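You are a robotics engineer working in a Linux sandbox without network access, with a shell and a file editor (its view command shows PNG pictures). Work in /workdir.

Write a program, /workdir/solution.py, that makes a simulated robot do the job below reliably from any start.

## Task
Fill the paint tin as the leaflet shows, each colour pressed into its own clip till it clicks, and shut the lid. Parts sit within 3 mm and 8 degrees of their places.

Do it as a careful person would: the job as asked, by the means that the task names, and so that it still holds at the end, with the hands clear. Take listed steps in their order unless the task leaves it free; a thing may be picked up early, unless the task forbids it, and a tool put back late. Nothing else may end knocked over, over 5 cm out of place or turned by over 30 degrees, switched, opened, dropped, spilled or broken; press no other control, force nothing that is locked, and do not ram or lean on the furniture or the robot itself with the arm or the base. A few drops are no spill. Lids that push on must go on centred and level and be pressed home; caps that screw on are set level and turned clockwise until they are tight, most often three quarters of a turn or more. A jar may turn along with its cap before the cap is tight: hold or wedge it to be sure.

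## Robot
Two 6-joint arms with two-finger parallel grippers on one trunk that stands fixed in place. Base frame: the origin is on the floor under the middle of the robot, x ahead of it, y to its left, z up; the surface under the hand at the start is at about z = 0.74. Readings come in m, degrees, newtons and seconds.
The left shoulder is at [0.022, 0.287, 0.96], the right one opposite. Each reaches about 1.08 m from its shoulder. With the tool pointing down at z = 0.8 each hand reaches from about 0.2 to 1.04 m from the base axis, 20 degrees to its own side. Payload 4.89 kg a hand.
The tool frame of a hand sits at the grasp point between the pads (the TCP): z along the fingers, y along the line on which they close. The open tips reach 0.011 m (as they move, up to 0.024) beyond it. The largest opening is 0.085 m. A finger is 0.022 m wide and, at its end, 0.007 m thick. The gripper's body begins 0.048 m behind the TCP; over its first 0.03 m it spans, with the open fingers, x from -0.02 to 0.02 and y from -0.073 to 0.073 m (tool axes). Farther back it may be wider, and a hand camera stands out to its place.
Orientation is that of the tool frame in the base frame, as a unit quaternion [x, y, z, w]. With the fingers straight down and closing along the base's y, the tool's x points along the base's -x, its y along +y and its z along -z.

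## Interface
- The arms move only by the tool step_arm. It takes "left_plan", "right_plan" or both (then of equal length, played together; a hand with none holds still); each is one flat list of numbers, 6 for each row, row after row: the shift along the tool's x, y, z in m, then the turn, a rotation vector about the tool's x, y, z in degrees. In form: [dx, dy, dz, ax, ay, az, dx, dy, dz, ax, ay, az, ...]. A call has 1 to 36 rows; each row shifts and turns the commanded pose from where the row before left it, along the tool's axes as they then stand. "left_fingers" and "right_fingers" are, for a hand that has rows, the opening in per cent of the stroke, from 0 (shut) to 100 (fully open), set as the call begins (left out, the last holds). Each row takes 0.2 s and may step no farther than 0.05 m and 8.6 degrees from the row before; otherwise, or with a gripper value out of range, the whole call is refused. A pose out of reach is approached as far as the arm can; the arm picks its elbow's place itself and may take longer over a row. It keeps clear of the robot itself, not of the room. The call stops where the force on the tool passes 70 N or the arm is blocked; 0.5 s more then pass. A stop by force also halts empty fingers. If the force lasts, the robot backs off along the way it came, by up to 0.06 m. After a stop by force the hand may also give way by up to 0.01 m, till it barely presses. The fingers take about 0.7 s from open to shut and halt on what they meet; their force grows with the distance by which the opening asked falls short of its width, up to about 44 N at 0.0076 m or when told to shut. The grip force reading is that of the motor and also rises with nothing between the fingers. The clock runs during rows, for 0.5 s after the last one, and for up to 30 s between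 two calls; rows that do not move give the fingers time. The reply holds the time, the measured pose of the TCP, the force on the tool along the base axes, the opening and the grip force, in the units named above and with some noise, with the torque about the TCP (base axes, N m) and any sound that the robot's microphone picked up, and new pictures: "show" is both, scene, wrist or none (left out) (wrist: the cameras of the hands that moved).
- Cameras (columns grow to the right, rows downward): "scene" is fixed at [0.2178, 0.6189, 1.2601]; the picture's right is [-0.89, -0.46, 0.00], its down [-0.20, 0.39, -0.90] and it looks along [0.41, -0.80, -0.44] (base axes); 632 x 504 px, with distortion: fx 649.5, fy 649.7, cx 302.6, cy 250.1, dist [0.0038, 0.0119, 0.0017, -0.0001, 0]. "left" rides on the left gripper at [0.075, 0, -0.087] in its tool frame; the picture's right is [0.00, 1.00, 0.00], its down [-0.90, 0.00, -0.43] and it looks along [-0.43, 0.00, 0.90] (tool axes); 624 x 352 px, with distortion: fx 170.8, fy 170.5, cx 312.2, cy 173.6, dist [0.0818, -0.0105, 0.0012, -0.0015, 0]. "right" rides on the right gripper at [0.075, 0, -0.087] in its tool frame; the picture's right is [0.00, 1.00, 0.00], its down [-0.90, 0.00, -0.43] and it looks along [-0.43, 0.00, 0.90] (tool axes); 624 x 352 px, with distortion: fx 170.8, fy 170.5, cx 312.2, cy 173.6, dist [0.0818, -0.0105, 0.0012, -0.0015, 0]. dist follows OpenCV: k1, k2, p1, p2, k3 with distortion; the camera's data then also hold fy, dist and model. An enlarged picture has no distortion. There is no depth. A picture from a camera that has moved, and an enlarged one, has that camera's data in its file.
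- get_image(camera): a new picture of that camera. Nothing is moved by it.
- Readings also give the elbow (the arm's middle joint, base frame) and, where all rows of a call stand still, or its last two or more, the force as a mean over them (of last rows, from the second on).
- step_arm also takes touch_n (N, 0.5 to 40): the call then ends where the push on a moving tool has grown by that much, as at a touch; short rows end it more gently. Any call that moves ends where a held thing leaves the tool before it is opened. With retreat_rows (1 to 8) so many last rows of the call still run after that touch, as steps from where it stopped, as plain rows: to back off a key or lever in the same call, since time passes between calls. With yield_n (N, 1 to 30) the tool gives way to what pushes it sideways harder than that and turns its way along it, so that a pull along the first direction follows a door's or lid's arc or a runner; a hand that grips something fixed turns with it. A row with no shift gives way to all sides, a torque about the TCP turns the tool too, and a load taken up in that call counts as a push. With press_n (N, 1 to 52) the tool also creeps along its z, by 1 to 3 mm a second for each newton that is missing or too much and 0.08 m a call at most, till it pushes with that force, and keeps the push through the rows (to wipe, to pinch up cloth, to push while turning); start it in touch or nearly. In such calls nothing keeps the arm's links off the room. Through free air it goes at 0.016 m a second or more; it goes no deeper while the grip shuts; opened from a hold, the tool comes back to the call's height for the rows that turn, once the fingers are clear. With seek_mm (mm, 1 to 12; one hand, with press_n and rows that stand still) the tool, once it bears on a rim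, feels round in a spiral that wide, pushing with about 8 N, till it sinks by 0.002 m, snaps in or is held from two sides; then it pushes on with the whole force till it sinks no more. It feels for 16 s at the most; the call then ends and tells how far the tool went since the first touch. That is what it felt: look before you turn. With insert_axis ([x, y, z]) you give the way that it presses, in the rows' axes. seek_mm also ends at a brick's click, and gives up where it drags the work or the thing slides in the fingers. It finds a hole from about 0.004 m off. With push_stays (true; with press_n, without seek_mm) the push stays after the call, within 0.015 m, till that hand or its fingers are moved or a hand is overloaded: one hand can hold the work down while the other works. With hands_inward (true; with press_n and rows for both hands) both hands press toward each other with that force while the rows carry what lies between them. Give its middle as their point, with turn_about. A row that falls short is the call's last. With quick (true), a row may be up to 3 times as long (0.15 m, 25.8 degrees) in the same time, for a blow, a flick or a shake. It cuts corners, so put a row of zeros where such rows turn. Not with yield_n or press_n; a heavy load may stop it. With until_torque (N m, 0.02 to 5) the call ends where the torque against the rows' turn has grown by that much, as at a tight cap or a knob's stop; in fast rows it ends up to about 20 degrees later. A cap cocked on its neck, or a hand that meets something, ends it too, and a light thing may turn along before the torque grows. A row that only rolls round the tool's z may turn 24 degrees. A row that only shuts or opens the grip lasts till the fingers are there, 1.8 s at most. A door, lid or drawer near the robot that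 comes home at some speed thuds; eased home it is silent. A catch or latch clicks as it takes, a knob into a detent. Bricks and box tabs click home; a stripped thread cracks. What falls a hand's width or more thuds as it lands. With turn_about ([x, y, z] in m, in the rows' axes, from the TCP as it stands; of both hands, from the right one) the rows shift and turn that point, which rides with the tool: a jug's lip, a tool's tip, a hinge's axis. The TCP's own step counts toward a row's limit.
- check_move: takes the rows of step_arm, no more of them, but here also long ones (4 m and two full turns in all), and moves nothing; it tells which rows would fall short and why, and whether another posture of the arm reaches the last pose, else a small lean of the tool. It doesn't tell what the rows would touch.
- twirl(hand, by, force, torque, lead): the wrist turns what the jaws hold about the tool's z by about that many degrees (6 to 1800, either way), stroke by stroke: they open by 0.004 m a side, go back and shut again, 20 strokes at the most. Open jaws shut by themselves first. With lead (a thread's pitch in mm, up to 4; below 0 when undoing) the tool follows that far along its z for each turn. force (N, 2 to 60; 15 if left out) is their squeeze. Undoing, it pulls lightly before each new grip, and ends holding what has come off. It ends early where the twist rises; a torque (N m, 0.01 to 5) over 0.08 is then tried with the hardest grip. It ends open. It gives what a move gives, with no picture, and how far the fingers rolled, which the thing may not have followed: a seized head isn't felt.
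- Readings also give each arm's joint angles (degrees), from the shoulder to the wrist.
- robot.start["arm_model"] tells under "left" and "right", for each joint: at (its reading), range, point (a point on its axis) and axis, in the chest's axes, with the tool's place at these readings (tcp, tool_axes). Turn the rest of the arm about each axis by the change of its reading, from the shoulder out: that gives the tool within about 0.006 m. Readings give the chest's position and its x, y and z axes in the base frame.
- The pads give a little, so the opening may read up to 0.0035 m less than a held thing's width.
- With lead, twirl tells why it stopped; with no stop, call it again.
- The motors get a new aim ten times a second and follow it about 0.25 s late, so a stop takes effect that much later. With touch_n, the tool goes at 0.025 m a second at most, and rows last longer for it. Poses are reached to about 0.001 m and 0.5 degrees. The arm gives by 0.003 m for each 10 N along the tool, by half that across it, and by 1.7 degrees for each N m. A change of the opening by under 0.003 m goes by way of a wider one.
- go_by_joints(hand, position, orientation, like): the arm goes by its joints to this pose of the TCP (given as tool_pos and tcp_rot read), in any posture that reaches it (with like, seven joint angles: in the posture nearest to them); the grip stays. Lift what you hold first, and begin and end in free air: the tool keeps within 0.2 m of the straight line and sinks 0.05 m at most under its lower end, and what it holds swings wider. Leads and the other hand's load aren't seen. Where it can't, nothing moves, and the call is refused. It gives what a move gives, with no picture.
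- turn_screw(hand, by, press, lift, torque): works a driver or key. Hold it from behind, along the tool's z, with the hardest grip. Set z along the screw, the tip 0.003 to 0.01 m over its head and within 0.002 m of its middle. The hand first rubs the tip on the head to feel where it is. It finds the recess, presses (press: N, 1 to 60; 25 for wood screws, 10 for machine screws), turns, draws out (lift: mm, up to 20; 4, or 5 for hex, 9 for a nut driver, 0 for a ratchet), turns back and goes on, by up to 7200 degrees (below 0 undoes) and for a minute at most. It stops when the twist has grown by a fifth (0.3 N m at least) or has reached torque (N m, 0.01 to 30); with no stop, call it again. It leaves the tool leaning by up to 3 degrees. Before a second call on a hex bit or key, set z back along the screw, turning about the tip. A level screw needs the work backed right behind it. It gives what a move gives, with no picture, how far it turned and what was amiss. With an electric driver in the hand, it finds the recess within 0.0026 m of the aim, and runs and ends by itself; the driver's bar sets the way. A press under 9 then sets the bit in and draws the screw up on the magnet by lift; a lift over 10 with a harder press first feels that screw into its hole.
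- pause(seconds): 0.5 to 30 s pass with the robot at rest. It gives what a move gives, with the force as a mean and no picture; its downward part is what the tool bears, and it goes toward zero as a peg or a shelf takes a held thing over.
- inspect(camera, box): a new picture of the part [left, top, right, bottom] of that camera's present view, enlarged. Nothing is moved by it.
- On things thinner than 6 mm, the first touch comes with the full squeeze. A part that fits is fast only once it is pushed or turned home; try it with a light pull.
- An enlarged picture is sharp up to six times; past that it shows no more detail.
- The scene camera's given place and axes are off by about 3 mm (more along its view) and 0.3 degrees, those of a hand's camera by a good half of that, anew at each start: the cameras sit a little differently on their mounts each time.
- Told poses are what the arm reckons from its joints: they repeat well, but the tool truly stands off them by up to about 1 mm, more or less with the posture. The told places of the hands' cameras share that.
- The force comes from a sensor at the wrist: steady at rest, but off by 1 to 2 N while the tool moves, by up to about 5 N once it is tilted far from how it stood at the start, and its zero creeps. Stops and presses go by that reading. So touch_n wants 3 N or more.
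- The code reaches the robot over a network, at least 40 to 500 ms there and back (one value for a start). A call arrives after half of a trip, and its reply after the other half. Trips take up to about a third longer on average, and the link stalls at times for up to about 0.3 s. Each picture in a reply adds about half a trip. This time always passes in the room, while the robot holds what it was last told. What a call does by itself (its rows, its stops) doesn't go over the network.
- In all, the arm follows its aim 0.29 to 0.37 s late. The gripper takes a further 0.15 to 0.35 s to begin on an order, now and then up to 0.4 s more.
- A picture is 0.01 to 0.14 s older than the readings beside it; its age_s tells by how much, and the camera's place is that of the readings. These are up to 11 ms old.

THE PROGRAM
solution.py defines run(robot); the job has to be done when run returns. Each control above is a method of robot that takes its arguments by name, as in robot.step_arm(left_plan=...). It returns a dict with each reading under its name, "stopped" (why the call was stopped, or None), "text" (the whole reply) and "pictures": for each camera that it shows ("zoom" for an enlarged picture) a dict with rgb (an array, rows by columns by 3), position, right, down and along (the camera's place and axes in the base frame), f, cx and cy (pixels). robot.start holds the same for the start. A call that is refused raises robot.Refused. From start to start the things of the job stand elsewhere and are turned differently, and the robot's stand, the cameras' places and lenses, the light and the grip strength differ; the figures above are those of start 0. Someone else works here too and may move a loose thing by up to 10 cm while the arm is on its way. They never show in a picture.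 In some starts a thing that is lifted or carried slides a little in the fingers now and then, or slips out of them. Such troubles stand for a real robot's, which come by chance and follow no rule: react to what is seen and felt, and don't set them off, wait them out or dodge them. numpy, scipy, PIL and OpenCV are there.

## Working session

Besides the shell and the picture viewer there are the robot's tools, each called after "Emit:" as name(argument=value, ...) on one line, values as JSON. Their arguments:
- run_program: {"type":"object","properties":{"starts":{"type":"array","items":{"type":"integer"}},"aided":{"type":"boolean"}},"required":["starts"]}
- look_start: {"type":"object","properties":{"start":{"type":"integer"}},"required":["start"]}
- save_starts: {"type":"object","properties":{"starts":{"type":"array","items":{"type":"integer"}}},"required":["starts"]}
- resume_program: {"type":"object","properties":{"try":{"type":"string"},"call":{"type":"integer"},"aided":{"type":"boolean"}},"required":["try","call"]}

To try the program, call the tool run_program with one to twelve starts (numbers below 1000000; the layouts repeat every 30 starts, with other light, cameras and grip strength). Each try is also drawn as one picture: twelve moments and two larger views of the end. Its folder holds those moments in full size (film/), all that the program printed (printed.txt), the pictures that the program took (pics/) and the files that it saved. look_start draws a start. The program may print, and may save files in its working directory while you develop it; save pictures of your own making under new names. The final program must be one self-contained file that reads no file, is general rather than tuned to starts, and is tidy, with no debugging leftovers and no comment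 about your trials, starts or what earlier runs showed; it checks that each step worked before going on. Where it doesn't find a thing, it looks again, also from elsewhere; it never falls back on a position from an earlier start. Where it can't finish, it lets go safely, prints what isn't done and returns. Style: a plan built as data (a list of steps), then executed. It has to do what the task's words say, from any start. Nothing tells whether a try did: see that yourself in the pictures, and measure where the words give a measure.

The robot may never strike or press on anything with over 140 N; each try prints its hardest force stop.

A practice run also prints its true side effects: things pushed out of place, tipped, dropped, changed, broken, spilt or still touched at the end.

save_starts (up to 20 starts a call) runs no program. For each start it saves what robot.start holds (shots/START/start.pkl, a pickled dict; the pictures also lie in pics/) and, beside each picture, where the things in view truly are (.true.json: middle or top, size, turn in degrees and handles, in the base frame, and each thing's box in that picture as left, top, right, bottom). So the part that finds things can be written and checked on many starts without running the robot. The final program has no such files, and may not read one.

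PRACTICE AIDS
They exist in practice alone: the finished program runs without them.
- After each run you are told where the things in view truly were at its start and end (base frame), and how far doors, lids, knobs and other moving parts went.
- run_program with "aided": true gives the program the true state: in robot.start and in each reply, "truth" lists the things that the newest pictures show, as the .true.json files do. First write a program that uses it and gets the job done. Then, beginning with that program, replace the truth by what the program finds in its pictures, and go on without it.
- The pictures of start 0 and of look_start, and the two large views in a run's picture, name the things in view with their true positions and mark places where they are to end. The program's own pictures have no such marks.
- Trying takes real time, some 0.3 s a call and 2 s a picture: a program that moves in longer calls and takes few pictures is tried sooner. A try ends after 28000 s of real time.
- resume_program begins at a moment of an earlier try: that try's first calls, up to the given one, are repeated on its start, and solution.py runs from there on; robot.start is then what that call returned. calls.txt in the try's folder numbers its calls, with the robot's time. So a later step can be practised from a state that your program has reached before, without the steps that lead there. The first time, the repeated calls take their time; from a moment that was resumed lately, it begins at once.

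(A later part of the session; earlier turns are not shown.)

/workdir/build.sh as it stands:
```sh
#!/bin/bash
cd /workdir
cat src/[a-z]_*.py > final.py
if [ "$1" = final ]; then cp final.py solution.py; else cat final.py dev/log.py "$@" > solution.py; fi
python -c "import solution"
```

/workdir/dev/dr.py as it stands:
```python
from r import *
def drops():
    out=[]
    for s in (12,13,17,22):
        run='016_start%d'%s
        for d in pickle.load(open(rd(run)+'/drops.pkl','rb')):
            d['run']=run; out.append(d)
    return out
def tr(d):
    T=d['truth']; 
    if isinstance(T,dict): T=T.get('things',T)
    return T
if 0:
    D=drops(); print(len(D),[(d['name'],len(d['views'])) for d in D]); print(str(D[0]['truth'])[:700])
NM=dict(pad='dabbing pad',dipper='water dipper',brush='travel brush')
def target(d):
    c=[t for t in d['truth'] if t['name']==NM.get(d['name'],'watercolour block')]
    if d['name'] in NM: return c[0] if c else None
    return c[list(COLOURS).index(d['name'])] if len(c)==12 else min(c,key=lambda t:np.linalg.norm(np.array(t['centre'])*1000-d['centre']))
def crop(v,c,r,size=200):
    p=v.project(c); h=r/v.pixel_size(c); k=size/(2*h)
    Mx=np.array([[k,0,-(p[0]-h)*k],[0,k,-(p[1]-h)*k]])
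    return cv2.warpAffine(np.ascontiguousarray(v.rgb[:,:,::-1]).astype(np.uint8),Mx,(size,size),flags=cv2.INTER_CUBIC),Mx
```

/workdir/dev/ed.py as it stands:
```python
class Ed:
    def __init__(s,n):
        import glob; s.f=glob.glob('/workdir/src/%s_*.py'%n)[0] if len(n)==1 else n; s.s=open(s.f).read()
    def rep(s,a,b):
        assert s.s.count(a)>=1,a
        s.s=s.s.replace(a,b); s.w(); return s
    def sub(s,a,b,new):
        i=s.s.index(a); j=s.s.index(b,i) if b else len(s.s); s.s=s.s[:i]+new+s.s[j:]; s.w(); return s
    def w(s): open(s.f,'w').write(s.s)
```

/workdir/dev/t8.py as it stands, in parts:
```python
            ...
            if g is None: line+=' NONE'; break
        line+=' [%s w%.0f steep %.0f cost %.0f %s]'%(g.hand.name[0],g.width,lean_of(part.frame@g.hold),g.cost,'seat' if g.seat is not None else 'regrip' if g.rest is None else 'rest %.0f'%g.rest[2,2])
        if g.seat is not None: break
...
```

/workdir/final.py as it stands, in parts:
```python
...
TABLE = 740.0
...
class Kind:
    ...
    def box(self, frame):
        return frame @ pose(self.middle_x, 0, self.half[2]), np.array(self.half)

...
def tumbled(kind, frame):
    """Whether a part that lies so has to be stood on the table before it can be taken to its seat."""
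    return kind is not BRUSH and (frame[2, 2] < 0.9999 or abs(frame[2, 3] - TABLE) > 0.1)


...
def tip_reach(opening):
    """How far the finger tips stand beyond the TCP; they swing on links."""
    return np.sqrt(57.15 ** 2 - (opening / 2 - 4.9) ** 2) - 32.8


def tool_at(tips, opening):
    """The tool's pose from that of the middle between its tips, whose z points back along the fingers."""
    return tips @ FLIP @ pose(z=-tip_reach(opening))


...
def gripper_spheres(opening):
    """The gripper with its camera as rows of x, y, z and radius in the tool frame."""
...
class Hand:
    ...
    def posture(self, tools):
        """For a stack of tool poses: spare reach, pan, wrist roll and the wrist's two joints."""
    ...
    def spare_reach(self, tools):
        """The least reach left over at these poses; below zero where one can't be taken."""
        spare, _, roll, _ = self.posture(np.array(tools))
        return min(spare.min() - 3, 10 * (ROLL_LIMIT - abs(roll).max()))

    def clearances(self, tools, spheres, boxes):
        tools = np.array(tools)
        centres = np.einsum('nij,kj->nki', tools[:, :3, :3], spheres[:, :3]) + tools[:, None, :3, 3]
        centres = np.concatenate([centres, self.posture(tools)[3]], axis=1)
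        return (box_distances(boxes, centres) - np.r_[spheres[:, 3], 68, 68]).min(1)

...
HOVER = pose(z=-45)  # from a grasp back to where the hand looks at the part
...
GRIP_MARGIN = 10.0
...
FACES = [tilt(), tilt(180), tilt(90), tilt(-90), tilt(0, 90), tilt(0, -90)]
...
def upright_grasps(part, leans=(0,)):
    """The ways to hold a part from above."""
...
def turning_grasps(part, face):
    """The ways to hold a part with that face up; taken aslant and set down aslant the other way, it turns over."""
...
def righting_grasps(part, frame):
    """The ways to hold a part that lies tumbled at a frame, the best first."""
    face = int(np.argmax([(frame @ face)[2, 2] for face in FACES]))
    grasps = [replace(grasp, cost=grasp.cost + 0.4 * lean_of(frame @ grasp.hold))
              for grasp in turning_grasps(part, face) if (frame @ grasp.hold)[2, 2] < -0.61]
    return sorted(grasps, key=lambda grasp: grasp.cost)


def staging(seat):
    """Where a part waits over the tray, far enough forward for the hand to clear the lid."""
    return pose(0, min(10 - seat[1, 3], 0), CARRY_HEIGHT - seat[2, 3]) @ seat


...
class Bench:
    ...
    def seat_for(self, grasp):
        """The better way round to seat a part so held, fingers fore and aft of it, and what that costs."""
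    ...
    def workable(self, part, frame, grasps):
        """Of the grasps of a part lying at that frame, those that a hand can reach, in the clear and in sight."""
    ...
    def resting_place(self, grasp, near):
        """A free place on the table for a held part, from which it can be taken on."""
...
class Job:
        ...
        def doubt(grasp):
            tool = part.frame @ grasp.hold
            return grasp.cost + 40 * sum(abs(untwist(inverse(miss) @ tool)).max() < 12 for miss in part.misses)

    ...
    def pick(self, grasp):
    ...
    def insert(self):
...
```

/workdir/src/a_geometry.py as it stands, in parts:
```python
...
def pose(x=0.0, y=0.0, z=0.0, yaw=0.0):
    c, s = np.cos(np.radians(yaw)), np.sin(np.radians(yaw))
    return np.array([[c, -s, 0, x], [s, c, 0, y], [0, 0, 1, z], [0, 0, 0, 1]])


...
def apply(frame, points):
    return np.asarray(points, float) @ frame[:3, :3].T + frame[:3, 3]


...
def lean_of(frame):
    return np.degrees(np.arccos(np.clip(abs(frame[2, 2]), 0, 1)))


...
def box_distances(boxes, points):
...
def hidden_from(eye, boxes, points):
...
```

```bash
cd /workdir; python - <<'E'
import sys; sys.path.insert(0,'dev')
from ed import Ed
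e=Ed('e')
e.sub("def righting_grasps(","def staging(",'''def righting_grasps(part, frame):
    """The ways to hold a part that lies tumbled at a frame, the best first."""
    grasps = []
    for grasp in turning_grasps(part, np.argmax([(frame @ face)[2, 2] for face in FACES])):
        tool = frame @ grasp.hold
        if tool[2, 2] < -0.61 and tip_height(tool, grasp.width) > TABLE + 1:
            grasps.append(replace(grasp, cost=grasp.cost + 0.4 * lean_of(tool)))
    return sorted(grasps, key=lambda grasp: grasp.cost)


''')
e.rep('''            if covered > 0.2 and apply(rest @ tips, [[-11, 0, 0], [11, 0, 0]])[:, 2].min() > 1.2:
''','''            if covered > 0.2 and tip_height(tool_at(rest @ tips, width), width) > 1.2:
''')
e.sub("    def workable(","    def resting_place(",'''    def workable(self, part, frame, grasps):
        """Of the grasps of a part lying at that frame, those that a hand can reach, in the clear and in sight."""
        boxes = [box for box in self.boxes(without=part)
                 if box_distances([box], frame[:3, 3]) < (500 if max(box[1]) > 90 else 180)]
        for grasp in (replace(grasp, hand=hand, margin=margin, cost=grasp.cost + 8 * (GRIP_MARGINS[0] - margin))
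                      for grasp in grasps for hand in self.hands for margin in GRIP_MARGINS):
            tools = [frame @ grasp.hold @ pose(z=back) for back in np.linspace(0, 2 * HOVER[2, 3], 11)]
            if grasp.hand.spare_reach(tools) < 2:
                continue
            room = grasp.hand.clearances(tools, gripper_spheres(grasp.open), boxes).min()
            grasp.cost += 4 * max(10 - room, 0) + 30 * max(3 - room, 0) + 200 * (room < 0.8)
            if grasp.rest is None:
                eye = (tools[0] @ HOVER @ grasp.hand.camera)[:3, 3]
                hidden = hidden_from(eye, boxes, apply(frame, part.kind.outline[:, :3])).mean()
                grasp.seat, seat_cost = self.seat_for(grasp)
                grasp.cost += seat_cost + 100 * hidden
                if hidden > 0.3:
                    continue
            if room > (0.8 if grasp.rest is None else -1):
                yield grasp

''')
e.rep("GRIP_MARGIN = 10.0","GRIP_MARGINS = (10.0, 6.0)")
e.rep("    hand: Hand = None\n","    hand: Hand = None\n    margin: float = 0.0\n")
e.rep('''    @property
    def shut(self):''','''    @property
    def open(self):
        return self.width + self.margin

    @property
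    def shut(self):''')
e.rep("grasp.width + GRIP_MARGIN)","grasp.open)")
e=Ed('a')
e.rep("combinations, islice, product","combinations, product")
e=Ed('f')
e.rep("grasp.width + GRIP_MARGIN)","grasp.open)")
e.sub("        def effort(grasp):","    def pick(",'''        if tumbled(part.kind, part.frame):
            grasps = righting_grasps(part, part.frame)
        else:
            grasps = upright_grasps(part, range(-40, 41, 10))
        best, least = None, np.inf
        hopeful = (grasp for grasp in sorted(grasps, key=doubt) if doubt(grasp) < least)
        for grasp in self.bench.workable(part, part.frame, hopeful):
            hand = grasp.hand
            roll = hand.posture((part.frame @ grasp.hold)[None])[2][0]
            effort = doubt(grasp) + abs(roll) / 30 + 12 * (hand is not self.hand) + 14 * (hand.name == 'left')
            if effort < least:
                best, least = grasp, effort
        return best

''')
E
./build.sh; cd dev; sed -i "s/g.hand.name\[0\],g.width,/g.hand.name[0]+'%d'%g.margin,g.width,/" t8.py; timeout 550 python t8.py | grep -v "tilt   0: \[r10 w3. steep 0"
```

```text
Traceback (most recent call last):
  File "/workdir/dev/t8.py", line 13, in <module>
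    g=job.choose_grasp(part)
  File "/workdir/final.py", line 1433, in choose_grasp
    grasps = righting_grasps(part, part.frame)
  File "/workdir/final.py", line 1032, in righting_grasps
    for grasp in turning_grasps(part, np.argmax([(frame @ face)[2, 2] for face in FACES])):
                 ~~~~~~~~~~~~~~^^^^^^^^^^^^^^^^^^^^^^^^^^^^^^^^^^^^^^^^^^^^^^^^^^^^^^^^^^^
  File "/workdir/final.py", line 1024, in turning_grasps
    if covered > 0.2 and tip_height(tool_at(rest @ tips, width), width) > 1.2:
                         ^^^^^^^^^^
NameError: name 'tip_height' is not defined
```

```bash
cd /workdir; python - <<'E'
import sys; sys.path.insert(0,'dev')
from ed import Ed
e=Ed('d')
e.rep('''@cache
def gripper_spheres(''','''def tip_height(tool, opening):
    """The height of the lowest corner of the finger tips."""
    return tool[2, 3] + tool[2, 2] * tip_reach(opening) - abs(tool[2, :2]) @ [11, opening / 2 + 7.5]


@cache
def gripper_spheres(''')
E
./build.sh; cd dev;  timeout 550 python t8.py | grep -v "tilt   0: \[r10 w3. steep 0"
```

```text
 0 pad     at [ 37. -75.  13.] tilt  91: [r10 w34 steep 44 cost 66 rest -1] ->122 [r10 w34 steep 0 cost 4 seat] 1s
 1 dipper  at [-55. -34.  16.] tilt  13: [r10 w28 steep 4 cost 30 rest 1] ->77 [r10 w28 steep 0 cost 4 seat] 11s
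 2 red     at [ 215. -185.   10.] tilt  92: [l10 w30 steep 47 cost 49 rest 1] ->45 [r10 w30 steep 0 cost 2 seat] 0s
 4 brush   at [ 44. -25.  15.] tilt   2: [r10 w9 steep 8 cost 80 seat] 0s
 7 orange  at [13. 20. 18.] tilt  93: [r10 w12 steep 4 cost 210 rest 0] ->147 [l10 w30 steep 45 cost 48 rest 1] ->6 [r10 w30 steep 0 cost 2 seat] 4s
 8 brush   at [-108.  -55.    4.] tilt   0: [r10 w9 steep 0 cost 68 regrip] ->83 [r10 w9 steep 0 cost 3 seat] 1s
 9 brown   at [ 66. -16.  15.] tilt   5: [r10 w30 steep 5 cost 33 rest 1] ->98 [r10 w30 steep 0 cost 3 seat] 1s
11 dipper  at [ 30. -65.  16.] tilt  68: [r10 w28 steep 23 cost 24 rest 1] ->83 [r10 w28 steep 0 cost 3 seat] 0s
13 blue    at [46. 38. 16.] tilt 170: [r6 w19 steep 24 cost 428 rest -1] ->101 [r10 w30 steep 45 cost 201 rest 0] ->62 [r10 w30 steep 45 cost 53 rest 1] ->6 [r10 w30 steep 0 cost 3 seat] 8s
14 red     at [  70. -324.   10.] tilt  90: [r10 w30 steep 45 cost 48 rest 1] ->54 [r10 w30 steep 0 cost 3 seat] 0s
15 yellow  at [-85.  30.  16.] tilt  10: [r10 w30 steep 35 cost 77 rest 1] ->79 [r10 w30 steep 0 cost 3 seat] 3s
17 brown   at [ 68. -27.  14.] tilt  13: [r10 w19 steep 2 cost 40 rest 1] ->93 [r10 w30 steep 0 cost 0 seat] 2s
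18 dipper  at [-73.  20.  26.] tilt   2: [r10 w28 steep 13 cost 13 rest 1] ->167 [r10 w28 steep 0 cost 6 seat] 2s
20 red     at [39. 28. 21.] tilt  90: [r10 w19 steep 45 cost 106 rest 1] ->153 [r10 w30 steep 0 cost 0 seat] 0s
22 brush   at [-54. -83.   4.] tilt   0: [r10 w9 steep 0 cost 72 regrip] ->162 [r10 w9 steep 0 cost 0 seat] 0s
23 black   at [10. -1. 18.] tilt 161: [r10 w30 steep 29 cost 218 rest 0] ->143 [r10 w30 steep 45 cost 48 rest 1] ->6 [r10 w30 steep 0 cost 20 seat] 1s
25 grey    at [ 22. -48.  16.] tilt   5: [r10 w30 steep 5 cost 28 rest 1] ->69 [r10 w30 steep 0 cost 0 seat] 1s
26 dipper  at [ 28. -83.  10.] tilt 166: [r10 w28 steep 44 cost 380 rest -1] ->84 [r10 w28 steep 45 cost 183 rest 0] ->8 [r10 w15 steep 0 cost 173 rest 0] ->0 [r10 w28 steep 45 cost 32 rest 1] ->8 [r10 w28 steep 0 cost 4 seat] 20s
28 teal    at [ 74. -14.  15.] tilt   4: [r10 w30 steep 4 cost 29 rest 1] ->136 [r10 w30 steep 0 cost 2 seat] 1s
29 red     at [134. -38.   6.] tilt 179: [r10 w19 steep 46 cost 202 rest 0] ->34 [r10 w19 steep 45 cost 47 rest 1] ->6 [r10 w30 steep 0 cost 2 seat] 1s
30 tan     at [178.  35.   6.] tilt 179: [r10 w19 steep 46 cost 207 rest 0] ->44 [r10 w19 steep 45 cost 50 rest 1] ->26 [r10 w30 steep 0 cost 2 seat] 1s
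31 green   at [33. 30. 18.] tilt  89: [r10 w30 steep 11 cost 189 rest 0] ->124 [r10 w30 steep 45 cost 48 rest 1] ->19 [r10 w30 steep 0 cost 2 seat] 2s
32 blue    at [-66. -39.  15.] tilt  13: [r10 w19 steep 5 cost 39 rest 1] ->86 [r10 w30 steep 0 cost 4 seat] 1s
33 grey    at [-0. -3. 21.] tilt  90: [r10 w19 steep 0 cost 171 rest 0] ->142 [r10 w19 steep 45 cost 47 rest 1] ->19 [r10 w30 steep 0 cost 2 seat] 1s
34 purple  at [-59.  -5.  18.] tilt 164: [r6 w19 steep 31 cost 259 rest 0] ->109 [r10 w19 steep 45 cost 60 rest 1] ->6 [r10 w30 steep 0 cost 2 seat] 1s
35 brush   at [  -8. -116.   15.] tilt   0: [r10 w9 steep 0 cost 2 seat] 0s
```

Emit:
run_program(starts=[33,53,39,44,35,37])

```text
start 33: the program ran to its end; ended at 1245 s after 617 calls; force stops 0; side effects: none; picture: runs/017_start33/film.png
truly, at the start (base frame, m): paint tin middle [0.663, -0.186, 0.747], turned 89.0 degrees; travel brush middle [0.559, -0.126, 0.754], turned -89.0 degrees; dabbing pad middle [0.624, -0.028, 0.747], turned 164.0 degrees; water dipper middle [0.812, -0.378, 0.747], turned -115.0 degrees; watercolour block middle [0.481, -0.273, 0.746], turned 84.0 degrees; watercolour block middle [0.684, 0.119, 0.746], turned -43.0 degrees; watercolour block middle [0.804, -0.248, 0.746], turned -85.0 degrees; watercolour block middle [0.488, 0.112, 0.746], turned 135.0 degrees; watercolour block middle [0.803, 0.111, 0.746], turned 143.0 degrees; watercolour block middle [0.625, -0.317, 0.746], turned 106.0 degrees; watercolour block middle [0.646, 0.187, 0.746], turned -27.0 degrees; watercolour block middle [0.564, -0.281, 0.746], turned 54.0 degrees; watercolour block middle [0.55, -0.02, 0.746], turned 5.0 degrees; watercolour block middle [0.43, -0.269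, 0.746], turned -92.0 degrees; watercolour block middle [0.602, 0.051, 0.746], turned 24.0 degrees; watercolour block middle [0.805, -0.062, 0.746], turned -129.0 degrees
truly, at the end (base frame, m): paint tin middle [0.66, -0.188, 0.747], turned 88.0 degrees; travel brush middle [0.66, -0.202, 0.752], turned 89.0 degrees; dabbing pad middle [0.631, -0.116, 0.752], turned -91.0 degrees; water dipper middle [0.692, -0.118, 0.753], turned -27.0 degrees; watercolour block middle [0.624, -0.261, 0.752], turned 88.0 degrees; watercolour block middle [0.625, -0.239, 0.752], turned -92.0 degrees; watercolour block middle [0.626, -0.217, 0.752], turned -91.0 degrees; watercolour block middle [0.626, -0.194, 0.752], turned -92.0 degrees; watercolour block middle [0.627, -0.172, 0.752], turned 88.0 degrees; watercolour block middle [0.628, -0.149, 0.752], turned -92.0 degrees; watercolour block middle [0.69, -0.263, 0.752], turned -92.0 degrees; watercolour block middle [0.691, -0.241, 0.752], turned -92.0 degrees; watercolour block middle [0.692, -0.218, 0.752], turned -92.0 degrees; watercolour block middle [0.692, -0.196, 0.752], turned 88.0 degrees; watercolour block middle [0.693, -0.174, 0.752], turned 88.0 degrees; watercolour block middle [0.694, -0.151, 0.752], turned -91.0 degrees
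yellow: it does not sit in the fingers as it was taken; trying again
yellow: it does not sit in the fingers as it was taken; trying again
yellow: it does not sit in the fingers as it was taken; trying again
yellow: it does not sit in the fingers as it was taken; trying again
yellow: it does not sit in the fingers as it was taken; trying again
yellow: it does not sit in the fingers as it was taken; trying again
yellow: it does not sit in the fingers as it was taken; trying again
yellow: it does not sit in the fingers as it was taken; trying again
yellow: it does not sit in the fingers as it was taken; trying again
yellow: it does not sit in the fingers as it was taken; trying again
yellow: it does not sit in the fingers as it was taken; trying again
brown: stopped in row 21 (right hand): the held thing left the tool; trying again

start 53: the program ran to its end; ended at 803 s after 404 calls; force stops 0; side effects: none; picture: runs/017_start53/film.png
truly, at the start (base frame, m): paint tin middle [0.632, -0.127, 0.747], turned -99.0 degrees; travel brush middle [0.512, -0.104, 0.754], turned -93.0 degrees; dabbing pad middle [0.407, 0.011, 0.747], turned -95.0 degrees; water dipper middle [0.506, -0.267, 0.747], turned -67.0 degrees; watercolour block middle [0.419, -0.143, 0.746], turned 179.0 degrees; watercolour block middle [0.375, -0.254, 0.746], turned 142.0 degrees; watercolour block middle [0.579, 0.012, 0.746], turned 107.0 degrees; watercolour block middle [0.491, 0.098, 0.746], turned -61.0 degrees; watercolour block middle [0.586, -0.354, 0.746], turned 91.0 degrees; watercolour block middle [0.62, 0.131, 0.746], turned -145.0 degrees; watercolour block middle [0.485, -0.201, 0.746], turned 83.0 degrees; watercolour block middle [0.679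, 0.051, 0.746], turned -90.0 degrees; watercolour block middle [0.688, -0.352, 0.746], turned 50.0 degrees; watercolour block middle [0.743, 0.038, 0.746], turned -24.0 degrees; watercolour block middle [0.694, -0.282, 0.746], turned -45.0 degrees; brush rest middle [0.512, -0.104, 0.747], turned -93.0 degrees
truly, at the end (base frame, m): paint tin middle [0.627, -0.127, 0.747], turned -100.0 degrees; travel brush middle [0.629, -0.112, 0.752], turned -100.0 degrees; dabbing pad middle [0.644, -0.203, 0.752], turned 81.0 degrees; water dipper middle [0.585, -0.193, 0.753], turned 179.0 degrees; watercolour block middle [0.672, -0.06, 0.752], turned -100.0 degrees; watercolour block middle [0.668, -0.082, 0.752], turned -99.0 degrees; watercolour block middle [0.664, -0.104, 0.752], turned -100.0 degrees; watercolour block middle [0.66, -0.126, 0.752], turned 80.0 degrees; watercolour block middle [0.657, -0.148, 0.752], turned -100.0 degrees; watercolour block middle [0.653, -0.17, 0.752], turned 81.0 degrees; watercolour block middle [0.607, -0.048, 0.752], turned -100.0 degrees; watercolour block middle [0.603, -0.071, 0.752], turned 81.0 degrees; watercolour block middle [0.599, -0.093, 0.752], turned -99.0 degrees; watercolour block middle [0.595, -0.115, 0.752], turned 80.0 degrees; watercolour block middle [0.592, -0.137, 0.752], turned 81.0 degrees; watercolour block middle [0.588, -0.159, 0.752], turned -99.0 degrees
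truly, parts that move: paint tin lid turns from 0 (shut) to 112 (open) degrees: 112 at the start, 70.4 to 112 on the way, 112 at the end

start 39: the program ran to its end; ended at 1029 s after 548 calls; force stops 0; side effects: none; picture: runs/017_start39/film.png
truly, at the start (base frame, m): paint tin middle [0.753, -0.155, 0.747], turned 159.0 degrees; travel brush middle [0.576, -0.075, 0.754], turned -118.0 degrees; dabbing pad middle [0.801, 0.095, 0.747], turned -99.0 degrees; water dipper middle [0.472, -0.007, 0.747], turned 124.0 degrees; watercolour block middle [0.6, -0.307, 0.746], turned 67.0 degrees; watercolour block middle [0.61, 0.056, 0.746], turned 100.0 degrees; watercolour block middle [0.694, -0.353, 0.746], turned -21.0 degrees; watercolour block middle [0.7, 0.015, 0.746], turned 27.0 degrees; watercolour block middle [0.707, 0.152, 0.746], turned -176.0 degrees; watercolour block middle [0.709, -0.464, 0.746], turned -17.0 degrees; watercolour block middle [0.66, 0.08, 0.746], turned -100.0 degrees; watercolour block middle [0.775, -0.345, 0.746], turned -74.0 degrees; watercolour block middle [0.772, 0.199, 0.746], turned 105.0 degrees; watercolour block middle [0.729, -0.276, 0.746], turned -174.0 degrees; watercolour block middle [0.562, 0.108, 0.746], turned -163.0 degrees; watercolour block middle [0.585, -0.181, 0.746], turned 145.0 degrees
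truly, at the end (base frame, m): paint tin middle [0.751, -0.157, 0.747], turned 159.0 degrees; travel brush middle [0.764, -0.163, 0.752], turned 158.0 degrees; dabbing pad middle [0.673, -0.16, 0.752], turned -21.0 degrees; water dipper middle [0.695, -0.103, 0.753], turned -107.0 degrees; watercolour block middle [0.808, -0.215, 0.752], turned -22.0 degrees; watercolour block middle [0.787, -0.207, 0.752], turned -22.0 degrees; watercolour block middle [0.766, -0.199, 0.752], turned -22.0 degrees; watercolour block middle [0.745, -0.191, 0.752], turned -22.0 degrees; watercolour block middle [0.724, -0.182, 0.752], turned 159.0 degrees; watercolour block middle [0.703, -0.174, 0.752], turned 158.0 degrees; watercolour block middle [0.832, -0.154, 0.752], turned 159.0 degrees; watercolour block middle [0.79, -0.137, 0.752], turned 158.0 degrees; watercolour block middle [0.748, -0.121, 0.752], turned 158.0 degrees; watercolour block middle [0.727, -0.113, 0.752], turned -22.0 degrees

start 44: the program ran to its end; ended at 778 s after 437 calls; force stops 0; side effects: none; picture: runs/017_start44/film.png
truly, at the start (base frame, m): paint tin middle [0.868, -0.093, 0.747], turned -76.0 degrees; travel brush middle [0.722, -0.138, 0.754], turned -72.0 degrees; dabbing pad middle [0.588, -0.162, 0.747], turned -136.0 degrees; water dipper middle [0.794, -0.322, 0.747], turned 70.0 degrees; watercolour block middle [0.911, -0.248, 0.746], turned 39.0 degrees; watercolour block middle [0.824, 0.118, 0.746], turned 95.0 degrees; watercolour block middle [0.704, -0.416, 0.746], turned 69.0 degrees; watercolour block middle [0.574, 0.001, 0.746], turned -121.0 degrees; watercolour block middle [0.701, 0.111, 0.746], turned 157.0 degrees; watercolour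 block middle [0.654, -0.321, 0.746], turned -179.0 degrees; watercolour block middle [0.826, 0.062, 0.746], turned -132.0 degrees; watercolour block middle [0.854, -0.328, 0.746], turned 171.0 degrees; watercolour block middle [0.648, -0.025, 0.746], turned 75.0 degrees; watercolour block middle [0.743, -0.341, 0.746], turned 133.0 degrees; watercolour block middle [0.651, -0.093, 0.746], turned 83.0 degrees; watercolour block middle [0.657, 0.061, 0.746], turned -20.0 degrees
truly, at the end (base frame, m): paint tin middle [0.872, -0.092, 0.747], turned -76.0 degrees; travel brush middle [0.868, -0.077, 0.752], turned -76.0 degrees; dabbing pad middle [0.918, -0.154, 0.752], turned 104.0 degrees; water dipper middle [0.86, -0.168, 0.753], turned -4.0 degrees; watercolour block middle [0.886, -0.012, 0.752], turned 104.0 degrees; watercolour block middle [0.891, -0.034, 0.752], turned 104.0 degrees; watercolour block middle [0.897, -0.055, 0.752], turned 104.0 degrees; watercolour block middle [0.902, -0.077, 0.752], turned 104.0 degrees; watercolour block middle [0.908, -0.099, 0.752], turned 104.0 degrees; watercolour block middle [0.913, -0.121, 0.752], turned 104.0 degrees; watercolour block middle [0.822, -0.028, 0.752], turned -76.0 degrees; watercolour block middle [0.827, -0.05, 0.752], turned -76.0 degrees; watercolour block middle [0.833, -0.071, 0.752], turned 104.0 degrees; watercolour block middle [0.838, -0.093, 0.752], turned 105.0 degrees; watercolour block middle [0.844, -0.115, 0.752], turned -76.0 degrees; watercolour block middle [0.849, -0.137, 0.752], turned -76.0 degrees
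Stopped: the lid does not shut. Not done: shut the lid.

start 35: the program ran to its end; ended at 831 s after 413 calls; force stops 0; side effects: none; picture: runs/017_start35/film.png
truly, at the start (base frame, m): paint tin middle [0.657, -0.213, 0.747], turned -92.0 degrees; travel brush middle [0.557, -0.166, 0.754], turned -98.0 degrees; dabbing pad middle [0.584, 0.025, 0.747], turned 147.0 degrees; water dipper middle [0.751, -0.35, 0.747], turned 10.0 degrees; watercolour block middle [0.688, -0.088, 0.746], turned 92.0 degrees; watercolour block middle [0.711, -0.026, 0.746], turned -24.0 degrees; watercolour block middle [0.713, -0.408, 0.746], turned -120.0 degrees; watercolour block middle [0.382, -0.194, 0.746], turned -61.0 degrees; watercolour block middle [0.624, -0.421, 0.746], turned 15.0 degrees; watercolour block middle [0.484, -0.251, 0.746], turned 6.0 degrees; watercolour block middle [0.768, 0.04, 0.746], turned -76.0 degrees; watercolour block middle [0.731, -0.547, 0.746], turned 151.0 degrees; watercolour block middle [0.455, -0.118, 0.746], turned -7.0 degrees; watercolour block middle [0.406, -0.364, 0.746], turned -109.0 degrees; watercolour block middle [0.637, -0.079, 0.746], turned -127.0 degrees; watercolour block middle [0.56, -0.384, 0.746], turned 107.0 degrees
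truly, at the end (base frame, m): paint tin middle [0.655, -0.214, 0.747], turned -92.0 degrees; travel brush middle [0.655, -0.199, 0.752], turned -92.0 degrees; dabbing pad middle [0.682, -0.286, 0.752], turned 88.0 degrees; water dipper middle [0.622, -0.284, 0.753], turned -37.0 degrees; watercolour block middle [0.69, -0.141, 0.752], turned 88.0 degrees; watercolour block middle [0.69, -0.163, 0.752], turned 88.0 degrees; watercolour block middle [0.689, -0.186, 0.752], turned -92.0 degrees; watercolour block middle [0.688, -0.208, 0.752], turned 88.0 degrees; watercolour block middle [0.687, -0.23, 0.752], turned 88.0 degrees; watercolour block middle [0.687, -0.253, 0.752], turned -92.0 degrees; watercolour block middle [0.624, -0.139, 0.752], turned -92.0 degrees; watercolour block middle [0.624, -0.161, 0.752], turned -92.0 degrees; watercolour block middle [0.623, -0.183, 0.752], turned 88.0 degrees; watercolour block middle [0.622, -0.206, 0.752], turned -92.0 degrees; watercolour block middle [0.621, -0.228, 0.752], turned -92.0 degrees; watercolour block middle [0.621, -0.25, 0.752], turned 88.0 degrees
teal: stopped in row 11 (right hand): the held thing left the tool; trying again
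brush: it is not where it was; trying again

start 37: the program ran to its end; ended at 584 s after 363 calls; force stops 0; side effects: none; picture: runs/017_start37/film.png
truly, at the start (base frame, m): paint tin middle [0.757, -0.247, 0.747], turned 1.0 degrees; travel brush middle [0.618, -0.211, 0.754], turned -81.0 degrees; dabbing pad middle [0.792, 0.164, 0.747], turned -84.0 degrees; water dipper middle [0.823, -0.352, 0.747], turned 94.0 degrees; watercolour block middle [0.826, -0.058, 0.746], turned -145.0 degrees; watercolour block middle [0.618, -0.01, 0.746], turned -132.0 degrees; watercolour block middle [0.532, -0.277, 0.746], turned -136.0 degrees; watercolour block middle [0.708, -0.03, 0.746], turned 83.0 degrees; watercolour block middle [0.686, 0.058, 0.746], turned 119.0 degrees; watercolour block middle [0.572, -0.355, 0.746], turned -172.0 degrees; watercolour block middle [0.541, -0.036, 0.746], turned 100.0 degrees; watercolour block middle [0.596, -0.464, 0.746], turned 58.0 degrees; watercolour block middle [0.593, 0.09, 0.746], turned -167.0 degrees; watercolour block middle [0.677, -0.402, 0.746], turned -115.0 degrees; watercolour block middle [0.464, 0.001, 0.746], turned -18.0 degrees; watercolour block middle [0.676, -0.099, 0.746], turned -67.0 degrees
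truly, at the end (base frame, m): paint tin middle [0.755, -0.247, 0.747], turned 1.0 degrees; travel brush middle [0.74, -0.246, 0.752], turned 1.0 degrees; dabbing pad middle [0.827, -0.215, 0.752], turned -178.0 degrees; water dipper middle [0.827, -0.275, 0.753], turned 110.0 degrees; watercolour block middle [0.681, -0.215, 0.752], turned -179.0 degrees; watercolour block middle [0.703, -0.214, 0.752], turned -179.0 degrees; watercolour block middle [0.725, -0.214, 0.752], turned -179.0 degrees; watercolour block middle [0.748, -0.214, 0.752], turned -179.0 degrees; watercolour block middle [0.77, -0.213, 0.752], turned -179.0 degrees; watercolour block middle [0.793, -0.213, 0.752], turned -179.0 degrees; watercolour block middle [0.682, -0.281, 0.752], turned 1.0 degrees; watercolour block middle [0.704, -0.28, 0.752], turned 1.0 degrees; watercolour block middle [0.727, -0.28, 0.752], turned -179.0 degrees; watercolour block middle [0.749, -0.28, 0.752], turned -179.0 degrees; watercolour block middle [0.771, -0.279, 0.752], turned 1.0 degrees; watercolour block middle [0.794, -0.279, 0.752], turned 1.0 degrees
black: it does not sit in the fingers as it was taken; trying again
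```

```bash
cd /workdir; for s in 33 53 39 44 35 37; do echo == $s; sed -n '/ review/,$p' runs/017_start$s/log.txt | grep -v "measure shows_in" | cut -c1-220; done
```

```text
== 33
 585 1183.6 review cpu 112
 587 1194.9     measure check_tin tin q [0.91 0.93] [ 659.77 -188.29  740.     88.13    0.  ] d [ 0.69  1.01  0.    0.    0.   -0.3 ]
 604 1200.8     measure check_tin tin q [0.95 0.99] [ 660.53 -188.17  740.     88.13    0.  ] d [ 0.14 -0.76  0.    0.    0.    0.  ]
 605 1200.8 shut_lid cpu 114
 605 1200.8 swing_lid 0 cpu 114
 610 1225.5     step_arm stopped: None ['heard: thud'] [ 710.4 -235.2  779.5] [-0.2, 0.5, 1.1] 0.0445
 611 1228.7 lid_height cpu 114
 615 1238.2     step_arm stopped:  12 (right hand): TOUCH as was asked; the commanded pose now lies on the row's line, as far along as the tool  [] [ 701.3 -189.7  788.8] [0.4, -0.5, 0.4] 0.0088
 616 1240.2   lid 24.457087053598684
 616 1240.2 recover cpu 114
 616 1240.2 park cpu 114
== 53
 374  740.5 review cpu 40
 377  747.8     measure check_tin tin q [0.81 0.93] [ 626.89 -126.8   740.    -99.48    0.  ] d [0.55 1.24 0.   0.   0.   0.07]
 392  747.8 shut_lid cpu 41
 392  747.8 swing_lid 0 cpu 41
 397  782.5     step_arm stopped: None ['heard: thud'] [583.9 -74.6 779.3] [-0.3, -2.0, -1.2] 0.0439
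 398  785.8 lid_height cpu 41
 402  796.2     step_arm stopped:  13 (right hand): TOUCH as was asked; the commanded pose now lies on the row's line, as far along as the tool  [] [ 586.7 -119.8  788.6] [1.3, -1.0, -0.4] 0.0079
 403  798.3   lid 24.257087053598752
 403  798.3 recover cpu 42
 403  798.3 park cpu 42
== 39
 515  959.8 review cpu 63
 517  975.0     measure check_tin tin q [0.92 0.95] [ 749.74 -158.16  740.    158.8     0.  ] d [ 0.64  0.76  0.    0.    0.   -0.06]
 534  980.5     measure check_tin tin q [0.93 0.99] [ 749.97 -157.48  740.    158.81    0.  ] d [ 0.03 -0.72  0.    0.    0.    0.  ]
 536  980.5 shut_lid cpu 65
 536  980.5 swing_lid 0 cpu 65
 541 1007.7     step_arm stopped: None ['heard: thud'] [ 810.7 -125.5  779.6] [0.6, 2.7, 2.3] 0.0448
 542 1010.8 lid_height cpu 65
 546 1020.1     step_arm stopped:  12 (right hand): TOUCH as was asked; the commanded pose now lies on the row's line, as far along as the tool  [] [ 764.  -119.5  788.3] [1.4, 0.5, 1.4] 0.0076
 547 1022.0   lid 23.957087053598798
 547 1022.0 recover cpu 65
 547 1022.0 park cpu 65
== 44
 395  691.6 review cpu 40
 398  696.6     measure check_tin tin q [0.89 0.95] [872.38 -91.14 740.   -75.78   0.  ] d [-0.32  0.24  0.    0.    0.    0.05]
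 415  706.7     measure check_tin tin q [0.96 0.89] [872.51 -91.14 740.   -75.78   0.  ] d [ 0.03  0.13  0.    0.    0.   -0.  ]
 417  706.7 shut_lid cpu 42
 417  706.7 swing_lid 0 cpu 42
 417  706.7 TROUBLE swing_lid no hand can lead the lid
 417  706.7 recover cpu 42
 417  706.7 find_tin cpu 42
 420  713.2     measure spot_tin tin q [0.17 0.24] [ 821.14 -106.82  740.     90.79    0.  ] d [-7.24 -7.33  0.    0.    0.    0.79]
 420  713.2     measure spot_tin tin q [0.13 0.23] [819.42 -99.01 740.   -86.04   0.  ] d [-0.57  5.61  0.    0.    0.    3.96]
 423  723.1     measure spot_tin tin q [0.34 0.59] [872.3  -95.88 740.   104.29   0.  ] d [ 0.13 -0.16  0.    0.    0.   -0.71]
 423  723.1     measure spot_tin tin q [0.84 0.79] [871.22 -91.69 740.   -75.72   0.  ] d [-4.46  0.2   0.    0.    0.   -0.72]
 423  723.1 swing_lid 0 cpu 55
 423  723.1 TROUBLE swing_lid no hand can lead the lid
 423  723.1 recover cpu 55
 423  723.1 find_tin cpu 55
 426  733.1     measure spot_tin tin q [0.17 0.22] [ 821.44 -107.01  740.     90.87    0.  ] d [-7.39 -6.83  0.    0.    0.    0.87]
 426  733.1     measure spot_tin tin q [0.16 0.23] [ 828.39 -101.33  740.    -79.32    0.  ] d [ 1.7  13.78  0.    0.    0.   10.68]
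 429  742.8     measure spot_tin tin q [0.18 0.44] [912.99 -87.03 740.   104.44   0.  ] d [-3.21 -5.83  0.    0.    0.   -3.56]
 429  742.8     measure spot_tin tin q [0.24 0.39] [911.42 -81.47 740.   -75.92   0.  ] d [-2.56  6.04  0.    0.    0.   -3.92]
 430  742.8     measure spot_tin tin q [0.34 0.6 ] [872.3  -95.94 740.   104.29   0.  ] d [-0.99  1.09  0.    0.    0.    2.29]
 430  742.8     measure spot_tin tin q [0.84 0.79] [871.22 -91.77 740.   -75.7    0.  ] d [-3.31 -1.27  0.    0.    0.    2.3 ]
 430  742.8 swing_lid 0 cpu 72
 430  742.8 TROUBLE swing_lid no hand can lead the lid
 430  742.8 recover cpu 72
 430  742.8 find_tin cpu 72
 433  757.4     measure spot_tin tin q [0.16 0.12] [ 816.32 -112.76  740.    100.19    0.  ] d [-12.56  -2.72   0.     0.     0.    10.19]
 433  757.4     measure spot_tin tin q [0.14 0.25] [819.24 -98.99 740.   -86.41   0.  ] d [-1.22  5.64  0.    0.    0.    3.59]
 436  768.1     measure spot_tin tin q [0.33 0.59] [872.52 -96.25 740.   104.24   0.  ] d [ 0.17 -1.43  0.    0.    0.   -0.76]
 436  768.1     measure spot_tin tin q [0.84 0.79] [871.47 -92.04 740.   -75.72   0.  ] d [-4.51  1.51  0.    0.    0.   -0.72]
 436  768.1 TROUBLE shut_lid the lid does not shut
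 436  768.1 recover cpu 84
 436  768.1 park cpu 84
== 35
 380  761.2 review cpu 73
 383  769.7     measure check_tin tin q [0.96 0.91] [ 653.6  -212.99  740.    -92.      0.  ] d [-0.52 -0.69  0.    0.    0.   -0.11]
 400  782.4     measure check_tin tin q [0.95 0.85] [ 653.68 -213.8   740.    -91.88    0.  ] d [0.8  0.11 0.   0.   0.   0.11]
 401  782.4 shut_lid cpu 75
 401  782.4 swing_lid 0 cpu 75
 406  809.5     step_arm stopped: None ['heard: thud'] [ 603.7 -167.4  779.5] [0.0, -1.5, -1.1] 0.0443
 407  813.0 lid_height cpu 76
 411  823.6     step_arm stopped:  12 (right hand): TOUCH as was asked; the commanded pose now lies on the row's line, as far along as the tool  [] [ 613.8 -212.9  788.7] [-0.7, -1.1, 0.3] 0.0088
 412  825.8   lid 24.35708705359866
 412  825.8 recover cpu 76
 412  825.8 park cpu 76
== 37
 329  534.0 review cpu 38
 332  538.9     measure check_tin tin q [0.89 0.98] [ 754.76 -246.69  740.      1.01    0.  ] d [-0.24 -0.3   0.    0.    0.   -0.04]
 349  543.1     measure check_tin tin q [0.85 0.97] [ 754.74 -246.35  740.      1.05    0.  ] d [-0.01  0.34  0.    0.    0.    0.05]
 351  543.1 shut_lid cpu 39
 351  543.1 swing_lid 0 cpu 39
 356  564.8     step_arm stopped: None ['heard: thud'] [ 711.4 -298.5  780.8] [-0.5, 0.4, 1.1] 0.0444
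 357  567.9 lid_height cpu 39
 361  577.3     step_arm stopped:  13 (right hand): TOUCH as was asked; the commanded pose now lies on the row's line, as far along as the tool  [] [ 755.4 -286.2  788.3] [0.3, -1.1, 0.4] 0.0089
 362  579.1   lid 23.957087053598684
 362  579.1 recover cpu 39
 362  579.1 park cpu 39
```

View /workdir/runs/017_start53/film.png

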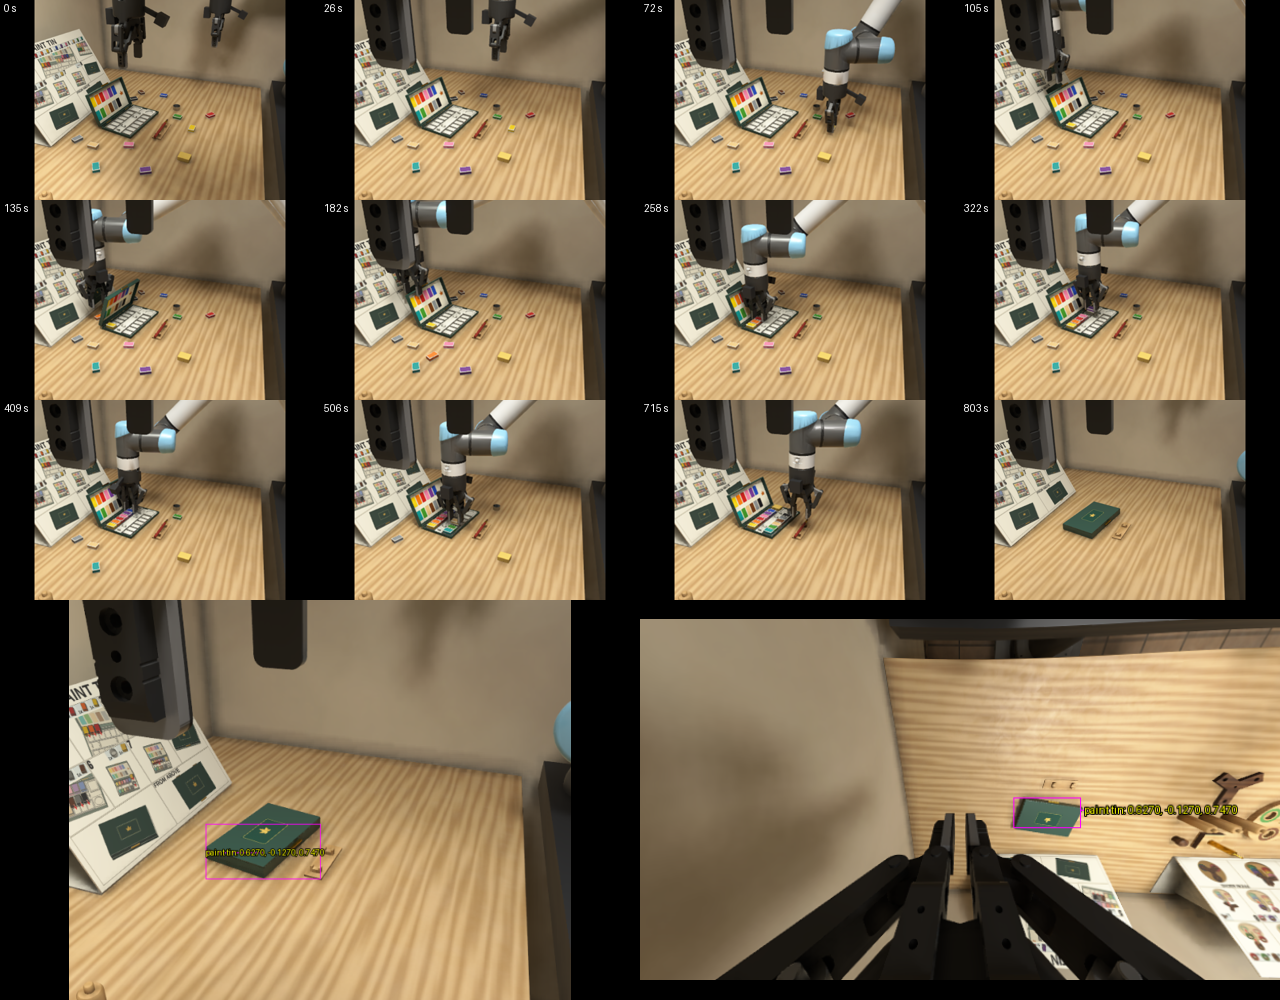

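```bash
cd /workdir; grep -n "calibrate" runs/017_start*/log.txt; sed -n '/fit yellow/,/fit orange/p' runs/017_start33/log.txt | grep -v "free \[" | cut -c1-190 | head -42; cat dev/mm.py
```

```text
runs/017_start33/log.txt:3:   3    5.7 calibrate right True [ 1.49 -0.62 -0.35]
runs/017_start33/log.txt:466: 282  580.1 calibrate left True [-0.85 -0.43 -2.82]
runs/017_start35/log.txt:3:   3    7.9 calibrate right True [ 0.54 -0.31 -0.94]
runs/017_start37/log.txt:3:   3    6.8 calibrate right True [-0.78  0.3  -1.28]
runs/017_start39/log.txt:3:   3    5.6 calibrate right True [-1.74  1.92  3.31]
runs/017_start39/log.txt:313: 242  431.1 calibrate left True [-1.6   0.12  1.97]
runs/017_start44/log.txt:3:   3    5.3 calibrate right True [ 1.88  1.56 -4.66]
runs/017_start53/log.txt:3:   3    6.1 calibrate right True [-0.45  0.71 -0.48]
  31   39.2 fit yellow cpu 13
  31   39.2 pick ('yellow', 'right', 30, 'lean 10', True, 59, None) cpu 13
  35   53.0     measure pick block q [1. 1.] [ 481.13 -274.23  740.     83.63    0.  ] d [-0.74  0.38  0.    0.    0.   -0.02]
  39   58.1     measure check_hold block q [0.61 1.  ] [ 481.88 -274.48  740.     82.72    0.17] d [-0.16 -0.41  0.    0.    0.   -0.84]
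  39   58.1     measure check_hold block q [0.68 1.  ] [ 481.9  -274.31  740.37   82.74    0.17] d [ 0.01 -0.4   0.37  0.    0.   -0.81]
  39   58.1     measure check_hold block q [0.68 1.  ] [ 481.9  -274.31  740.37   82.74    0.17] d [ 0.01 -0.4   2.37  0.   -0.   -0.81]
  39   58.1     measure check_hold block q [1.  0.5] [ 482.17 -276.95  735.72   82.76    0.17] d [-2.58 -0.95 -0.28  0.    0.   -0.8 ]
  39   58.1     measure check_hold block q [0.68 1.  ] [ 481.9  -274.31  740.37   82.74    0.17] d [ 0.01 -0.4  -1.63  0.    0.   -0.81]
  40   60.5   opening 30.099999999999998
  40   60.5 insert cpu 14
  42   65.4     measure check_tin tin q [0.87 0.94] [ 663.58 -186.58  740.     88.59    0.  ] d [-0.8   1.29  0.    0.    0.   -0.03]
  43   65.4     measure check_hold block q [0.5 1. ] [ 652.57 -259.9   771.54   88.75    0.2 ] d [-0.1   0.01  0.    0.    0.    0.06]
  43   65.4     measure check_hold block q [0.5 1. ] [ 652.56 -259.74  771.89   88.77    0.2 ] d [0.06 0.01 0.35 0.   0.   0.08]
  43   65.4     measure check_hold block q [0.5 1. ] [ 652.56 -259.74  771.9    88.77    0.2 ] d [ 0.06  0.01  2.35 -0.    0.    0.08]
  43   65.4     measure check_hold block q [1.  0.5] [ 653.07 -262.23  767.39   88.84    0.2 ] d [-2.44 -0.56 -0.14 -0.   -0.    0.15]
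  43   65.4     measure check_hold block q [0.5 1. ] [ 652.56 -259.74  771.9    88.77    0.2 ] d [ 0.06  0.01 -1.65  0.   -0.    0.08]
  43   65.4 TROUBLE insert it does not sit in the fingers as it was taken
  43   65.4 recover cpu 15
  43   65.4 set_down cpu 15
  46   74.1     step_arm stopped:  13 (right hand): TOUCH as was asked; the commanded pose now lies on the row's line, as far along as the tool  [] [ 777.4 -177.3  769.9] [-0.5, 0.4, 1.0] 0.
  48   77.4 pick ('yellow', 'right', 30, 'lean 0', True, 3, None) cpu 15
  50   79.0     measure pick block q [1. 1.] [ 774.67 -175.01  740.    133.87    0.  ] d [0.22 0.25 0.   0.   0.   0.19]
  54   84.3     measure check_hold block q [0.5 1. ] [ 774.49 -175.06  740.    133.42    0.  ] d [ 0.1   0.26  0.   -0.   -0.   -0.43]
  54   84.3     measure check_hold block q [0.5 1. ] [ 774.36 -174.93  740.26  133.42    0.  ] d [ 0.28  0.27  0.26 -0.    0.   -0.42]
  54   84.3     measure check_hold block q [0.5 1. ] [ 774.38 -174.95  740.23  133.33    0.  ] d [ 0.25  0.26  2.23 -0.   -0.   -0.51]
  54   84.3     measure check_hold block q [1.  0.5] [ 776.48 -177.95  735.67  133.44    0.  ] d [-3.37  0.83 -0.33 -0.   -0.   -0.4 ]
  54   84.3     measure check_hold block q [0.5 1. ] [ 774.36 -174.93  740.26  133.42    0.  ] d [ 0.28  0.27 -1.74 -0.   -0.   -0.42]
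  54   84.3 TROUBLE pick it does not sit in the fingers as it was taken
  54   84.3 recover cpu 16
  54   84.3 set_down cpu 16
  57   91.3     step_arm stopped:  14 (right hand): TOUCH as was asked; the commanded pose now lies on the row's line, as far along as the tool  [] [ 775.4 -174.8  770.7] [-0.7, 0.1, 1.3] 0.
  59   94.7 pick ('yellow', 'right', 30, 'lean 0', True, 3, None) cpu 16
  61  102.5     measure pick block q [1. 1.] [ 773.9  -174.19  740.    133.43    0.  ] d [ 1.34  0.24  0.    0.    0.   -0.39]
  65  107.5     measure check_hold block q [1. 1.] [ 773.77 -174.12  740.    133.26    0.23] d [ 0.14  0.52  0.   -0.    0.   -0.43]
  65  107.5     measure check_hold block q [1. 1.] [ 773.83 -174.18  740.11  133.27    0.23] d [ 0.06  0.52  0.11  0.    0.   -0.42]
  65  107.5     measure check_hold block q [1. 1.] [ 773.83 -174.18  740.11  133.27    0.23] d [ 0.06  0.52  2.11 -0.    0.   -0.42]
  65  107.5     measure check_hold block q [1. 1.] [ 773.83 -174.18  740.11  133.27    0.23] d [ 0.06  0.52  4.11  0.    0.   -0.42]
  65  107.5     measure check_hold block q [1. 1.] [ 773.83 -174.18  740.11  133.27    0.23] d [ 0.06  0.52 -1.89  0.    0.   -0.42]
  66  110.0   opening 30.099999999999998
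  66  110.0 insert cpu 17
  69  120.4     measure check_tin tin q [0.83 0.93] [ 663.73 -186.54  740.     88.58    0.  ] d [ 0.05 -0.14  0.    0.    0.   -0.01]
  70  120.4     measure check_hold block q [0.5 1. ] [ 651.39 -259.81  772.59  -91.35    0.14] d [-0.    0.01  0.    0.    0.    0.06]
# python mm.py cols scale run:n run:n ...
from r import *
K['?']=TIN
ims=[]
for a in sys.argv[3:]:
    run,ns=a.split(':'); run=run.replace('s','_start'); ms=M(run)
    for n in map(int,ns.split(',')):
        v=V(run,n); c=[m for m in ms if m['n']==n]
        if c:
            m=max(c,key=lambda m:m['share']); ims.append(draw(v,match_outline(v,m['frame'],K[m['kind']].outline,0.35,m['boxes']),'%s %s %s %.2f'%(run[9:],m['who'],m['kind'],m['share'])))
        else: ims.append(draw(v,None,run[9:]))
mont(ims,int(sys.argv[1]),'/workdir/v/a.png',float(sys.argv[2]))
```

```bash
cd /workdir; grep -B3 "does not sit" runs/017_start37/log.txt | cut -c1-150; n=$(grep "does not sit" runs/017_start37/log.txt | awk '{print $1}'); cd dev; python mm.py 2 0.9 017s33:43,54,65 017s37:$n
```

```text
 247  398.6        free [-2.25 -0.    0.   -0.   -0.   -0.67] level [-2.25 -0.    0.  ]
 247  398.6     measure check_hold block q [0. 0.] [675.63 -97.21 742.   110.94   0.03] d [ 1.   -0.75 -0.   -0.   -0.   -1.33]
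 247  398.6        free [ 0.97 -1.51 -0.    0.   -0.   -2.67] level [ 0.97 -1.51 -0.  ]
 247  398.6 TROUBLE pick it does not sit in the fingers as it was taken
```

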